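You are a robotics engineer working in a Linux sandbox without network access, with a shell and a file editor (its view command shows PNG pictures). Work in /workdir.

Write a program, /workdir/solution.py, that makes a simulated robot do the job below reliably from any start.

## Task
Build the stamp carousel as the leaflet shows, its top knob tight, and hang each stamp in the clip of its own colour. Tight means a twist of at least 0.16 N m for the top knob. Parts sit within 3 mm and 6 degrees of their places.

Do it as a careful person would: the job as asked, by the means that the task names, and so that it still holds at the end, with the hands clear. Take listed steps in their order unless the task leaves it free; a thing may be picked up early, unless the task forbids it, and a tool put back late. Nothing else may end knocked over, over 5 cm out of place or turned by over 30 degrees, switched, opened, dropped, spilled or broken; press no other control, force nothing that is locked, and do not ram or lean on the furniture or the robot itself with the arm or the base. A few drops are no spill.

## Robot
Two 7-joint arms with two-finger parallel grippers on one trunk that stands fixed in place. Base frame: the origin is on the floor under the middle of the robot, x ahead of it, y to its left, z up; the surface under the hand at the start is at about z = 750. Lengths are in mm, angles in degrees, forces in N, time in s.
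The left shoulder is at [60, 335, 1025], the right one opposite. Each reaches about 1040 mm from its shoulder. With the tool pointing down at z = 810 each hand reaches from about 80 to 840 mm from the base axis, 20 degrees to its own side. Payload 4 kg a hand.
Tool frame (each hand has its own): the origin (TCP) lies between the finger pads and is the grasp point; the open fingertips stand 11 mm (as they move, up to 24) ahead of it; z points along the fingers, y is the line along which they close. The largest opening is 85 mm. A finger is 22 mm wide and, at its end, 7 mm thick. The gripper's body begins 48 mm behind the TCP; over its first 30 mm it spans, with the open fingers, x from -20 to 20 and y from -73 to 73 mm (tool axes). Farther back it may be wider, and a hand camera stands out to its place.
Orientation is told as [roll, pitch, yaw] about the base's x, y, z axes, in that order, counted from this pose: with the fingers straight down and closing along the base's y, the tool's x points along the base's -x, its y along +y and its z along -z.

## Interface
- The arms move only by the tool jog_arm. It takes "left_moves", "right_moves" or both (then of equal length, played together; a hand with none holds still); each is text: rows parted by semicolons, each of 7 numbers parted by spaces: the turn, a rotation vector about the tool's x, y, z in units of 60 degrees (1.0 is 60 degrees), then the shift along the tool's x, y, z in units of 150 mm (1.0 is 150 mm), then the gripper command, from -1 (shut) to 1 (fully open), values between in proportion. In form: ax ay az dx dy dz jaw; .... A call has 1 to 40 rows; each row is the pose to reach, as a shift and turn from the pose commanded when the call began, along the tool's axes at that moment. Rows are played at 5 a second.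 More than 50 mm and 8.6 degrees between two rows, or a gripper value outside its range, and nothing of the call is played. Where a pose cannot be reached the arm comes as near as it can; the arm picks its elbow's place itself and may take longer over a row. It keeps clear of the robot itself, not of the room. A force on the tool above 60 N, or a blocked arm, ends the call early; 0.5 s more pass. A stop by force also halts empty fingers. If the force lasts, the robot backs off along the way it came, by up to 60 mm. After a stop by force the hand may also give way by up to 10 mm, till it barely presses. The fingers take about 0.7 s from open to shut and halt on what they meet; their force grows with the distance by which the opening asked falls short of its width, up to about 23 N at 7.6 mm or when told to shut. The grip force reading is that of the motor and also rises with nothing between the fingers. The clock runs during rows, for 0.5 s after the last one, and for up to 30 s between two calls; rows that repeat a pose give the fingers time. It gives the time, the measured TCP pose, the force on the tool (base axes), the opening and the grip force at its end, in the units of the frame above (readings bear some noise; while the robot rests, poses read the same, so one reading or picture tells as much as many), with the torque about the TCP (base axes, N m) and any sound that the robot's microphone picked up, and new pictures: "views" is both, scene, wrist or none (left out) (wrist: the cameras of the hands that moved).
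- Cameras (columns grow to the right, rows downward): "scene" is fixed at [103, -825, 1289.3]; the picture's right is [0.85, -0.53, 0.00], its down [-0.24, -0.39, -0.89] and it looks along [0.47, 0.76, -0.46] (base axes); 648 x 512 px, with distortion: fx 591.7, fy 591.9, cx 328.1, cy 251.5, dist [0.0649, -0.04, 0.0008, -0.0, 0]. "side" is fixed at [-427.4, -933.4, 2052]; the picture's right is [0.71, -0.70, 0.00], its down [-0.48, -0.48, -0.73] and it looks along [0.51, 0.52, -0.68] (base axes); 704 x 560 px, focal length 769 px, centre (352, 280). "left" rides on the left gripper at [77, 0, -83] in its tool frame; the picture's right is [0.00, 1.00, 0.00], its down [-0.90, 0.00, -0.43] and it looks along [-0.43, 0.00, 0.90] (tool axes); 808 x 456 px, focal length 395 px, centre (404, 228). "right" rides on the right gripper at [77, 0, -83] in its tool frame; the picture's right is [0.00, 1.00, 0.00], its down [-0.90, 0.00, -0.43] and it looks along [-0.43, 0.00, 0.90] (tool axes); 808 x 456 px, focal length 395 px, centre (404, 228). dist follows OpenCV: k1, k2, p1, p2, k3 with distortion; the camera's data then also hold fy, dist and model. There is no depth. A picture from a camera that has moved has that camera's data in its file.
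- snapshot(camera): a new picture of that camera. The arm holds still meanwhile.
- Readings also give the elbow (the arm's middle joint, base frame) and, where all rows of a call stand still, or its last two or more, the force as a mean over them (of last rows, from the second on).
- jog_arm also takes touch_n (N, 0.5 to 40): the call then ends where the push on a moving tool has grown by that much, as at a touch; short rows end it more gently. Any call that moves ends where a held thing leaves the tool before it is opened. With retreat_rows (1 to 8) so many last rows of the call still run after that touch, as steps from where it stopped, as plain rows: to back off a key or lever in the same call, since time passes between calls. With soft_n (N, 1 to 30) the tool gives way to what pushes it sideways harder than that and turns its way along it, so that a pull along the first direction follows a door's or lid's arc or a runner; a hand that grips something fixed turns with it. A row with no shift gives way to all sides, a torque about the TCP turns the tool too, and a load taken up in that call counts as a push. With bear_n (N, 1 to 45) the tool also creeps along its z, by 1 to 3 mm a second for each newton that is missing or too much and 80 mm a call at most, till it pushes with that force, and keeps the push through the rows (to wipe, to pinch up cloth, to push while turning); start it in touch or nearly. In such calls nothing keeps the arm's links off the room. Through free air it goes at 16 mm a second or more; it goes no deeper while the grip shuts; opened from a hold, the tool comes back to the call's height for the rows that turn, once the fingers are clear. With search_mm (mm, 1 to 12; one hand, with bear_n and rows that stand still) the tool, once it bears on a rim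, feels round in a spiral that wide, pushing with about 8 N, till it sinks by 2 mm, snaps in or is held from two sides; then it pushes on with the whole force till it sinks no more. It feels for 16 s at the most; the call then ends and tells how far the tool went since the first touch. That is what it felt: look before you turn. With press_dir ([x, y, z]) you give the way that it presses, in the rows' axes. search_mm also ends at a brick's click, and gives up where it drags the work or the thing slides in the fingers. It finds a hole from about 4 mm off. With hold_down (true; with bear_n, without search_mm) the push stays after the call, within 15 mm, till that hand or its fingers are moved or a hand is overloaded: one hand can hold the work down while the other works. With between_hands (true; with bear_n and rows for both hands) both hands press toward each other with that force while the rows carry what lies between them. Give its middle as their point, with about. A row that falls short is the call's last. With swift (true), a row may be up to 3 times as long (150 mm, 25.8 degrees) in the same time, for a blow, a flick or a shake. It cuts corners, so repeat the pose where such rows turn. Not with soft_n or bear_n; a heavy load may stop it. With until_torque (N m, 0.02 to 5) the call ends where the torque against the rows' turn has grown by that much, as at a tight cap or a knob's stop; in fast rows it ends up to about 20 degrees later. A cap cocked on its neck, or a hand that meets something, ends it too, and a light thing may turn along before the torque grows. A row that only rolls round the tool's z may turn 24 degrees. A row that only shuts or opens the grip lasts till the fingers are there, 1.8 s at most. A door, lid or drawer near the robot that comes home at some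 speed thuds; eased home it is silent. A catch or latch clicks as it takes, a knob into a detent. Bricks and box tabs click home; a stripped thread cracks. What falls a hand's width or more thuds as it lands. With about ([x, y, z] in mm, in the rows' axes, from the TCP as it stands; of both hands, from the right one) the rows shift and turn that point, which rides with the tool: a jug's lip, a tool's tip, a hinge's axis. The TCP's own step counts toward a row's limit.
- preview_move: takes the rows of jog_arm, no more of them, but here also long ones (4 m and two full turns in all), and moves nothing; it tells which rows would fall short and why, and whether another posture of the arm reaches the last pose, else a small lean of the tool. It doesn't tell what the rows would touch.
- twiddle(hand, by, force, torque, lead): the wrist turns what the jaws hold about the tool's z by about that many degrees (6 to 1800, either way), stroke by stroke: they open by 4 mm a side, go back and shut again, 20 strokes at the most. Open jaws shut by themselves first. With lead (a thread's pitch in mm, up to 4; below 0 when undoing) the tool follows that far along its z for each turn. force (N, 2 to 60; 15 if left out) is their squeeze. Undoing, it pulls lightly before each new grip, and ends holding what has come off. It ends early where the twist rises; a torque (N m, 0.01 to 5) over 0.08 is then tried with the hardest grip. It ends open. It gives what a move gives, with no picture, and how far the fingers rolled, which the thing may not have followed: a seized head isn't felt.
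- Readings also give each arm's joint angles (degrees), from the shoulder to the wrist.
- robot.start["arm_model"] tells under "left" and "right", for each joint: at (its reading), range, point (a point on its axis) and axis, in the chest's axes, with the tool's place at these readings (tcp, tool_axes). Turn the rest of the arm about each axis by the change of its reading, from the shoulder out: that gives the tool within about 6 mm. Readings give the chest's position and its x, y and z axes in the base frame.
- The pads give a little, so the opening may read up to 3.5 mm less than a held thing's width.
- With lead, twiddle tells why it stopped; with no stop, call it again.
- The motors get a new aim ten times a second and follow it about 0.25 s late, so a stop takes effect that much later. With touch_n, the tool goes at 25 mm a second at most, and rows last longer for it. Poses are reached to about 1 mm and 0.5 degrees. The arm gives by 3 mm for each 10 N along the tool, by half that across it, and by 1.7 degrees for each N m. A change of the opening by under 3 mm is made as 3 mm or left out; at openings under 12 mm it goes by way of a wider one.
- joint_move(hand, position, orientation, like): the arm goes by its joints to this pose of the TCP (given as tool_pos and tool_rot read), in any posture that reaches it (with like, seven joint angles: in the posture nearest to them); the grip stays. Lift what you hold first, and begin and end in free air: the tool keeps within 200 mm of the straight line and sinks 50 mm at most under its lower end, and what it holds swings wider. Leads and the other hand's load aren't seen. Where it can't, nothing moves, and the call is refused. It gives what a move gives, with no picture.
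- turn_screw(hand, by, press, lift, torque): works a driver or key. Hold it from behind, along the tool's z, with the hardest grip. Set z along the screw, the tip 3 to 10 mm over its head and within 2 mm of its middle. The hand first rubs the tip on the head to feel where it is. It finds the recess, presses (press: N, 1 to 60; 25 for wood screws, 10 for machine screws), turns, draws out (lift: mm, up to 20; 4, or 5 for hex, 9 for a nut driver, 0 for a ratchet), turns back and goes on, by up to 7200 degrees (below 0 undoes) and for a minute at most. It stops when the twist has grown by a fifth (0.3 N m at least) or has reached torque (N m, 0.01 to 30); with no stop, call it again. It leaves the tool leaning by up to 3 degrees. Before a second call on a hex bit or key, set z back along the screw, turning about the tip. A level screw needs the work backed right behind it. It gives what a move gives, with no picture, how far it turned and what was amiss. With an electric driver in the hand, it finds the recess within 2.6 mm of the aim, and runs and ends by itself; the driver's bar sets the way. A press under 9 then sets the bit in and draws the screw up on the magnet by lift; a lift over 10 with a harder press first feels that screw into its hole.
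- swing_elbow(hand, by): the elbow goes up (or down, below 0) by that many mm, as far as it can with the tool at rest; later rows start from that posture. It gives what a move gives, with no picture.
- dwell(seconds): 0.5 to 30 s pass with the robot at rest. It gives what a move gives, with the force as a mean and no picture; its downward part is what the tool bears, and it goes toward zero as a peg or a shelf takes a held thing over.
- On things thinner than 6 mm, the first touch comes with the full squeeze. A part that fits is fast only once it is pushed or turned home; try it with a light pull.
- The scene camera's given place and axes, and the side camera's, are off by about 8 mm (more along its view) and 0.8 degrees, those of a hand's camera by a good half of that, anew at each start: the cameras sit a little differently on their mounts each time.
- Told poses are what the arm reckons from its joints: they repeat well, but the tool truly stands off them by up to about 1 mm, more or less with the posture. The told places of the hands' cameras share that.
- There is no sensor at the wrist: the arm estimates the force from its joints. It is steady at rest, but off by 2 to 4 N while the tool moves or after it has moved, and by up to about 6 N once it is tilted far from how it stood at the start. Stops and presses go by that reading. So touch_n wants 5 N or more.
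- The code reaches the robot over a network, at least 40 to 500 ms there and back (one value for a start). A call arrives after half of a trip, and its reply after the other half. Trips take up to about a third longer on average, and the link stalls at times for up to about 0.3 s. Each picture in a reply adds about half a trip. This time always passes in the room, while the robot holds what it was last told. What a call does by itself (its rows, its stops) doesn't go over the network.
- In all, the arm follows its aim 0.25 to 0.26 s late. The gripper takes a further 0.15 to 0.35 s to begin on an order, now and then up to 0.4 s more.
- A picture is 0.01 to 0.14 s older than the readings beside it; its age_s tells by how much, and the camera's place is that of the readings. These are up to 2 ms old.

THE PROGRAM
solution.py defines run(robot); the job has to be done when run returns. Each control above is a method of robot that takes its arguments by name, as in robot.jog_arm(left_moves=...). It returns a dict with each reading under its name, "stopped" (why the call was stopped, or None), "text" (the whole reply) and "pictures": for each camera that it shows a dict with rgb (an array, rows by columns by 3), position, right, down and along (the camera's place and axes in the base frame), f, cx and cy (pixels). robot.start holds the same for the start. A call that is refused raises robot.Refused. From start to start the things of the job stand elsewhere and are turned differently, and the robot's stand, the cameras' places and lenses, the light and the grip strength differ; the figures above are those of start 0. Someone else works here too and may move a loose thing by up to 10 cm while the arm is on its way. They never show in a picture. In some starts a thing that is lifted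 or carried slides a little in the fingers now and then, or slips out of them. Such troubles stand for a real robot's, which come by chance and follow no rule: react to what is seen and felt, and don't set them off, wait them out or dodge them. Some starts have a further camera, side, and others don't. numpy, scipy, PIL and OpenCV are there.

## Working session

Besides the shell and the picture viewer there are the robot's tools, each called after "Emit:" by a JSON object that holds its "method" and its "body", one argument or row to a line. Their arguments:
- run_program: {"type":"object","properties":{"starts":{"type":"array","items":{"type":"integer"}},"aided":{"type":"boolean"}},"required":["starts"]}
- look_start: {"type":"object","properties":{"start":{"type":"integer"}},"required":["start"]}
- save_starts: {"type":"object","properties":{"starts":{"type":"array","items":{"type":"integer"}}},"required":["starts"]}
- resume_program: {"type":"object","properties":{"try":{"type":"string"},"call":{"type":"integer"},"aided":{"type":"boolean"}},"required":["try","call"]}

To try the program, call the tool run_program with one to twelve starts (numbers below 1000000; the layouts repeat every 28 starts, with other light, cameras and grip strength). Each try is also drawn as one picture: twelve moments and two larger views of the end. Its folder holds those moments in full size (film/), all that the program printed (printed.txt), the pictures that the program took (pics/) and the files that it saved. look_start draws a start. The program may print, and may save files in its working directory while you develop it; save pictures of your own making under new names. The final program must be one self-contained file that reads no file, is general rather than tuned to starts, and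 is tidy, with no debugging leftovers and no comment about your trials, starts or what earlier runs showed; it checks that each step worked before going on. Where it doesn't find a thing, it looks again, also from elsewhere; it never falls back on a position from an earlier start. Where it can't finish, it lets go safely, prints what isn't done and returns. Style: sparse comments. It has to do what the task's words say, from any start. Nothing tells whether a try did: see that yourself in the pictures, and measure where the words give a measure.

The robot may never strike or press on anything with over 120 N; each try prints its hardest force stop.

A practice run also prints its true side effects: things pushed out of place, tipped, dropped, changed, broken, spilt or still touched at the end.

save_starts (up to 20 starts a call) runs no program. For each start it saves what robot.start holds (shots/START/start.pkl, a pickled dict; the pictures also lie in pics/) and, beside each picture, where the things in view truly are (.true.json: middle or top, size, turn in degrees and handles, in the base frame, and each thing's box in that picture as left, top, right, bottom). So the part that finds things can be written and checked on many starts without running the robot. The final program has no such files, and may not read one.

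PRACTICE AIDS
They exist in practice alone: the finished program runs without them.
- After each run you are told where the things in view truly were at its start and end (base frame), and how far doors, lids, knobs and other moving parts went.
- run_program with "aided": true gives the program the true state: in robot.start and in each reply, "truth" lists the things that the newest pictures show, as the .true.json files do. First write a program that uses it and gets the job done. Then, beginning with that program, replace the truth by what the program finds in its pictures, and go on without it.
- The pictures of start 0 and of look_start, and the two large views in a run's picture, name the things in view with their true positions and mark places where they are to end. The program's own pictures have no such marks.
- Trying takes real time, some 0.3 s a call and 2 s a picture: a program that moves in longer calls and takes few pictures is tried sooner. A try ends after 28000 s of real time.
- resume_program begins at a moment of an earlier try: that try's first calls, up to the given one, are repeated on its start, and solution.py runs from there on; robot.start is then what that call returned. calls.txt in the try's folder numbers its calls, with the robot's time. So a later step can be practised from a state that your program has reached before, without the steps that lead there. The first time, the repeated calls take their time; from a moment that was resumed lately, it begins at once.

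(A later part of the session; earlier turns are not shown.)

```bash
cd /workdir; ls; ls runs | tail -30; wc -l src/*.py
```

```text
all_truth.txt
dev
pics
runs
shots
solution.py
src
start0
tmp
006_start0
007_start10
007_start11
007_start13
007_start17
007_start19
007_start20
007_start21
007_start23
007_start26
007_start3
007_start5
007_start7
008_start19
009_start19
010_start19
011_start19
012_start19
013_start19
014_start19
015_start19
016_start19
017_start19
018_start19
019_start24
020_start19
021_start28
021_start31
021_start45
021_start51
  119 src/a_base.py
  173 src/b_shape.py
   71 src/c_chain.py
  252 src/d_view.py
  343 src/e_find.py
  267 src/f_scene.py
  250 src/g_watch.py
  202 src/h_plan.py
  353 src/i_job.py
 2030 total
```

```bash
cd /workdir; cat src/a_base.py src/b_shape.py src/c_chain.py
```

```text
"""Builds the stamp carousel and hangs the eight stamps in their clips."""
import itertools
import math

import cv2
import numpy as np
from scipy.spatial.transform import Rotation

UP = np.array([0.0, 0.0, 1.0])
DOWN = np.diag([-1.0, 1.0, -1.0])
TABLE = 750.0
BOARD = 8.0


class Trouble(Exception):
    """A step could not be done."""


class Mishap(Trouble):
    """Something went wrong that another try may mend."""


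def unit(v):
    v = np.asarray(v, float)
    return v / np.maximum(np.linalg.norm(v, axis=-1, keepdims=True), 1e-9)


def cross(a, b):
    return a[..., [1, 2, 0]] * b[..., [2, 0, 1]] - a[..., [2, 0, 1]] * b[..., [1, 2, 0]]


def grid(*axes):
    return np.stack(np.meshgrid(*axes, indexing="ij"), -1).reshape(-1, len(axes))


def turn(vector):
    """Rotation matrix of a rotation vector in degrees."""
    return cv2.Rodrigues(np.radians(np.asarray(vector, float)))[0]


def turn_of(R):
    return Rotation.from_matrix(R).as_rotvec(degrees=True)


def yawed(angle):
    return turn(UP * angle)


def heading(v):
    return math.degrees(math.atan2(v[1], v[0]))


def toward(angle):
    return yawed(angle)[:, 0]


def wrap(angle, period=360.0):
    return (angle + period / 2) % period - period / 2


def lean(R):
    return math.degrees(math.acos(np.clip(R[2, 2], -1, 1)))


def across(v):
    return math.hypot(v[0], v[1])


def shortest_turn(a, b):
    axis = cross(a, b)
    return turn(unit(axis) * math.degrees(math.atan2(np.linalg.norm(axis), a @ b)))


class Pose:
    def __init__(self, p=(0, 0, 0), R=np.eye(3)):
        self.p, self.R = np.array(p, float), np.array(R, float)

    def __matmul__(self, other):
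        return Pose(self.p + self.R @ other.p, self.R @ other.R)

    def __call__(self, points):
        return self.p + np.asarray(points, float) @ self.R.T

    def __add__(self, shift):
        return Pose(self.p + shift, self.R)

    def local(self, points):
        return (points - self.p) @ self.R

    def inverse(self):
        return Pose(-self.p @ self.R, self.R.T)

    def nudged(self, x):
        return Pose(self.p + x[:3], turn(x[3:6]) @ self.R)

    def offset(self, other):
        return np.r_[other.p - self.p, turn_of(other.R @ self.R.T)]

    def path(self, other, step=45.0, swing=8.0):
        x = self.offset(other)
        n = max(1, math.ceil(max(np.linalg.norm(x[:3]) / step, np.linalg.norm(x[3:]) / swing)))
        return [self.nudged(x * k / n) for k in range(1, n + 1)]


def spun(pose, angle):
    return Pose(pose.p, pose.R @ yawed(angle))


def stood_up(pose, place):
    return Pose(place, shortest_turn(pose.R[:, 2], UP) @ pose.R)


def backed(tool, distance):
    return tool + -distance * tool.R[:, 2]


def hand_down(camera_side, tilt=0.0):
    """Tool axes with the camera toward that heading; a tilt raises the camera."""
    return yawed(camera_side + 180) @ turn([0, tilt, 0]) @ DOWN


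class Lathe:
    """A turned solid; with mouth, a sector round the heading 'facing' is cut away."""

    def __init__(self, profile, paint, at=(0, 0), mouth=0.0, facing=0.0, sides=32):
        self.paint, self.at, self.mouth, self.axes = paint, np.array([*at, 0.0]), mouth, yawed(facing)
        profile = np.array(profile, float)
        a = np.radians(facing + np.linspace(mouth, 360 - mouth, sides + 1))
        r, z = profile.T
        self.grid = self.at + np.stack([np.outer(np.cos(a), r), np.outer(np.sin(a), r), np.tile(z, (len(a), 1))], -1)
        self.low, self.high, self.wide = z.min() - 3, z.max() + 3, r.max() + 3
        section = np.zeros((int((self.high - self.low) * 5) + 1, int(self.wide * 5) + 1), np.uint8)
        cv2.fillPoly(section, [np.rint((profile - [0, self.low]) * 5).astype(np.int32)], 1)
        outer, inner = (cv2.distanceTransform(m, cv2.DIST_L2, 5) for m in (1 - section, section))
        self.table = (outer - inner + section) / 5

    def gap(self, points):
        x, y, z = np.moveaxis((points - self.at) @ self.axes, -1, 0)
        r = np.hypot(x, y)
        rc, zc = np.minimum(r, self.wide), np.clip(z, self.low, self.high)
        d = self.table[((zc - self.low) * 5).astype(int), (rc * 5).astype(int)] + np.hypot(r - rc, z - zc)
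        if self.mouth:
            a = math.radians(self.mouth)
            d = np.maximum(d, x * math.sin(a) - abs(y) * math.cos(a))
        return d


class Box:
    mouth = 0.0

    def __init__(self, hx, hy, bottom, top, paint, at=(0, 0)):
        self.paint = paint
        self.centre, self.half = np.array([*at, (bottom + top) / 2]), np.array([hx, hy, (top - bottom) / 2])
        corners = (1, -1), (1, 1), (-1, 1), (-1, -1), (1, -1)
        self.grid = self.centre + self.half * np.array([[[0, 0, -1], [x, y, -1], [x, y, 1], [0, 0, 1]] for x, y in corners])

    def gap(self, points):
        return box_gap(points, self.centre, self.half)


def box_gap(points, centre, half):
    q = abs(points - centre) - half
    return np.linalg.norm(np.maximum(q, 0), axis=-1) + np.minimum(q.max(-1), 0)


class Shape:
    """Edges for fitting to pictures and surface points for colours and clearances."""

    def __init__(self, *solids, pitch=2.5):
        self.solids = solids
        edges, skin = [], []

        def edge(a, b, n1, n2):
            length = np.linalg.norm(b - a)
            if length > 1e-6 and n1 @ n2 < 0.99999:
                n = max(1, round(length / pitch))
                for t in (np.arange(n) + 0.5) / n:
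                    edges.append([*(a + (b - a) * t), *((b - a) / length), *n1, *n2, length / n / pitch])

        for index, solid in enumerate(solids):
            G = solid.grid
            N = unit(cross(G[1:, 1:] - G[:-1, :-1], G[:-1, 1:] - G[1:, :-1]))
            hollow = np.allclose(G[0, 0], G[0, -1])
            for i, j in np.ndindex(N.shape[:2]):
                if j or hollow:
                    edge(G[i, j], G[i + 1, j], N[i, j - 1], N[i, j])
                if i or not solid.mouth:
                    edge(G[i, j], G[i, j + 1], N[i - 1, j], N[i, j])
                (a, b), (c, d) = G[i:i + 2, j:j + 2]
                along = int(np.linalg.norm(b - a) / pitch) + 1
                for t in (np.arange(along) + 0.5) / along:
                    e, f = a + (b - a) * t, c + (d - c) * t
                    n = int(np.linalg.norm(f - e) / pitch) + 1
                    skin += [[*(e + (f - e) * (k + 0.5) / n), *N[i, j], index] for k in range(n)]
            for j in range(N.shape[1] if solid.mouth else 0):
                edge(G[0, j], G[0, j + 1], N[0, j], unit(G[0, 0] - G[1, 0]))
                edge(G[-1, j], G[-1, j + 1], N[-1, j], unit(G[-1, 0] - G[-2, 0]))
        edges, skin = np.array(edges), np.array(skin)
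        edges = edges[self.gap(edges[:, :3]) > -0.4]
        self.points, self.tangents, self.face1, self.face2 = (edges[:, k:k + 3] for k in (0, 3, 6, 9))
        self.length, self.sharp = edges[:, 12], (self.face1 * self.face2).sum(1) < 0.8
        skin = skin[self.gap(skin[:, :3] + skin[:, 3:6]) > 0.3]
        skin = skin[np.unique(np.c_[skin[:, :3] // pitch, np.rint(skin[:, 3:6])], axis=0, return_index=True)[1]]
        self.skin, self.normals = skin[:, :3], skin[:, 3:6]
        self.paints = np.array([solid.paint for solid in solids])[skin[:, 6].astype(int)]
        self.cloud = np.vstack([self.skin, self.points[self.sharp]])
        self.height = max(solid.grid[..., 2].max() for solid in solids)
        self.centre = UP * self.height / 2
        self.radius = np.linalg.norm(self.cloud - self.centre, axis=1).max()

    def gap(self, points):
        return np.min([solid.gap(points) for solid in self.solids], 0)

    def hides(self, points, eye):
        """Which points lie behind this shape; all in its own frame."""
        ray, to_centre = unit(eye - points), self.centre - points
        middle = (ray * to_centre).sum(1)
        chord = np.sqrt(np.maximum(self.radius ** 2 + middle ** 2 - (to_centre ** 2).sum(1), 0))
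        t, end = np.maximum(middle - chord, 1.5), middle + chord
        hidden = np.zeros(len(points), bool)
        live = np.flatnonzero(t < end)
        while len(live):
            steps = t[live, None] + [0, 2, 4]
            gap = self.gap(points[live, None] + ray[live, None] * steps[..., None])
            hidden[live] = gap.min(1) < -0.35
            t[live] += 4 + np.maximum(gap[:, 2], 2)
            live = live[~hidden[live] & (t[live] < end[live])]
        return hidden

    def outline(self, eye):
        """The edge points seen from there, and their weights."""
        ray = eye - self.points
        a, b = (self.face1 * ray).sum(1) > 0, (self.face2 * ray).sum(1) > 0
        i = np.flatnonzero((a != b) | (self.sharp & a & b))
        i = i[~self.hides(self.points[i], eye)]
        return i, self.length[i] * np.where(a[i] != b[i], 1, 0.45)


HUB, SLEEVE, FOOT_TOP, SPINDLE_TOP = 17.0, 52.0, 18.0, 167.5


def wheel_shape(reach):
    solids = [Lathe([(4.25, 0), (14, 0), (14, HUB), (4.25, HUB), (4.25, 0)], "black")]
    for k in range(4):
        way, half = toward(90 * k)[:2], (reach - 26) / 2
        solids.append(Box(*((5, half) if k % 2 else (half, 5)), 0, 5, "black", way * reach / 2))
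        solids.append(Lathe([(8, 0), (14, 0), (14, 5), (8, 5), (8, 0)], str(k), way * reach, 45, 90 * k, 20))
    shape = Shape(*solids)
    shape.reach, shape.bands = reach, [(12.5, 14, 5.5)]
    return shape


def stamp_shape(hx, hy, block, neck, head, radius, height):
    handle = [(0, block), (6.4, block), (5, block + 2.7), (5, neck), (radius, head), (radius, height - 3.8),
              (radius - 0.6, height - 1.2), (radius - 2.1, height), (0, height)]
    shape = Shape(Box(hx - 1, hy - 1.1, 0, 3, "rubber"), Box(hx, hy, 3, block, "wood"), Lathe(handle, "0"))
    shape.head, shape.bands = head, [((head + height - 3.8) / 2, radius, 6)]
    shape.length[shape.points[:, 2] > block + 0.1] *= 1.5
    shape.length[(np.hypot(*shape.points[:, :2].T) < 7) & (shape.points[:, 2] < neck)] *= 2
    shape.seat = neck + (head - neck) * 3 / (radius - 5)
    return shape


FOOT = Shape(Lathe([(0, 0), (59.7, 0), (59.7, 8), (58.5, 9.3), (9, 16), (0, 16)], "enamel", sides=72),
             Lathe([(0, 14), (3.75, 14), (3.75, SPINDLE_TOP - 2.5), (2.7, SPINDLE_TOP), (0, SPINDLE_TOP)], "steel", sides=24))
TUBE = Shape(Lathe([(4.2, 0), (9, 0), (9, SLEEVE), (4.2, SLEEVE), (4.2, 0)], "steel"))
KNOB = Shape(Lathe([(0, 10), (4, 10), (4, 0), (9, 0), (9, 13), (14.7, 16.5), (14.7, 26), (8, 28.2), (0, 29)], "0"))
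PLANK = Shape(Box(135, 105, 0, BOARD, "wood"), pitch=8)
LARGE_WHEEL, SMALL_WHEEL = wheel_shape(64), wheel_shape(40)
LARGE_STAMP = stamp_shape(23.2, 10.2, 15.8, 38, 45.5, 12.5, 60)
SMALL_STAMP = stamp_shape(12.2, 12.2, 10.4, 29.5, 36, 11.3, 50.5)
LABEL = np.array([(x, -10.2, z, 1, 0, 0, 0.7) for x in np.linspace(-19, 19, 16) for z in (4.7, 14.2)]
                 + [(x, -10.2, z, 0, 0, 1, 1) for x in (-20.2, 20.2) for z in (6, 8.3, 10.6, 13)])
# Where the pads may close on a part: height on its axis, radius there, and how far the fingertips reach past.
TUBE.bands, KNOB.bands, FOOT.bands = [(SLEEVE - 10, 9, 5)], [(21.3, 14.7, 6), (5, 9, 4.5)], [(SPINDLE_TOP - 24, 3.75, 10)]


def fingertip(opening):
    """How far the fingertips stand ahead of the TCP."""
    return math.sqrt(57.5 ** 2 - (min(opening, 85) / 2 - 5.5) ** 2) - 33


def hand_boxes(opening):
    """Centres and half sizes of the boxes that hold the hand, in the tool frame."""
    y, tip = opening / 2, fingertip(opening)
    finger = [(-11, 11, y, y + 7.8, tip - 37.5, tip), (-7.5, 7.5, y + 4, y + 13, tip - 45, tip - 7),
              (-17.5, 17.5, y + 2, y + 28, tip - 58, tip - 36), (-17.5, 17.5, 12, max(y + 40, 68), -90, tip - 55)]
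    body = [(-20, 20, -42, 42, -100, -48), (-38, 38, -38, 38, -170, -98), (-46, 46, -46, 46, -330, -140),
            (-54, -30, -25, 25, -118, -83), (62, 100, -15, 15, -114, -81), (30, 75, -15, 15, -125, -98),
            (35, 85, -47, 47, -168, -137)]
    boxes = np.array(finger + [(a, b, -d, -c, e, f) for a, b, c, d, e, f in finger] + body, float)
    return (boxes[:, ::2] + boxes[:, 1::2]) / 2, (boxes[:, 1::2] - boxes[:, ::2]) / 2


class Chain:
    """Kinematics of one arm."""

    def __init__(self, model, chest):
        self.zero = np.array(model["at"], float)
        self.low, self.high = np.array(model["range"], float).T
        self.axes = unit(np.array(model["axis"]) @ chest.R.T)
        self.points = chest(model["point"])
        self.tool = chest @ Pose(model["tcp"], np.array(model["tool_axes"]).T)
        self.skew = np.array([cross(np.eye(3), a) for a in self.axes])
        self.skew2 = self.skew @ self.skew
        self.shoulder, self.wrist = self.points[1], self.tool.local(self.points[5])

    def forward(self, q):
        """Tool pose, Jacobian and joint places."""
        a = np.radians(q - self.zero)[:, None, None]
        turns = np.eye(3) + np.sin(a) * self.skew + (1 - np.cos(a)) * self.skew2
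        shifts = self.points - (turns @ self.points[..., None])[..., 0]
        R, t = np.empty((8, 3, 3)), np.zeros((8, 3))
        R[0] = np.eye(3)
        for k in range(7):
            t[k + 1] = t[k] + R[k] @ shifts[k]
            R[k + 1] = R[k] @ turns[k]
        axes = (R[:7] @ self.axes[..., None])[..., 0]
        joints = (R[:7] @ self.points[..., None])[..., 0] + t[:7]
        tool = Pose(t[7], R[7]) @ self.tool
        return tool, np.vstack([cross(axes, tool.p - joints).T * math.pi / 180, axes.T]), joints

    def follow(self, q, goal):
        """Least-motion inverse kinematics, as the robot does it for rows."""
        q = q.copy()
        for _ in range(6):
            tool, J, _ = self.forward(q)
            error = np.r_[goal.p - tool.p, np.degrees(cv2.Rodrigues(goal.R @ tool.R.T)[0][:, 0])]
            if abs(error).max() < 0.2:
                return q
            step = J.T @ np.linalg.solve(J @ J.T + 1e-4 * np.eye(6), error)
            q += step
        return None

    def margin(self, q):
        """Degrees left to the nearest joint stop or singular posture."""
        return min((q - self.low).min(), (self.high - q).min(), q[3] - 10, abs(q[5]) - 8)

    def postures(self, goal, swivels):
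        """Joint angles that reach the pose, for each swivel and either bend of the wrist."""
        wrist, found = goal(self.wrist), []
        for swivel in swivels:
            q = np.array([0, 35, swivel, 90, 0, 0, 0.0])
            for _ in range(14):
                tool, J, joints = self.forward(q)
                error = wrist - joints[5]
                if abs(error).max() < 0.5:
                    break
                K = cross(J[3:].T, joints[5] - joints)[[0, 1, 3]].T * math.pi / 180
                step = K.T @ np.linalg.solve(K @ K.T + 1e-3 * np.eye(3), error)
                q[[0, 1, 3]] += step * min(1, 35 / abs(step).max())
            else:
                continue
            z, aim, roll, pitch = tool.R[:, 2], goal.R[:, 2], J[3:, 4], J[3:, 5]
            way = cross(pitch, z)
            q[4] = math.degrees(math.atan2(cross(roll, way) @ aim, way @ aim))
            q[5] = math.degrees(math.acos(np.clip(z @ aim, -1, 1)))
            tool, J, _ = self.forward(q)
            q[6] = turn_of(goal.R @ tool.R.T) @ J[3:, 6]
            for option in (wrap(q), wrap(q * [1, 1, 1, 1, 1, -1, 1] + [0, 0, 0, 0, 180, 0, 180])):
                if self.margin(option) > 2:
                    found.append(option)
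        return found
```

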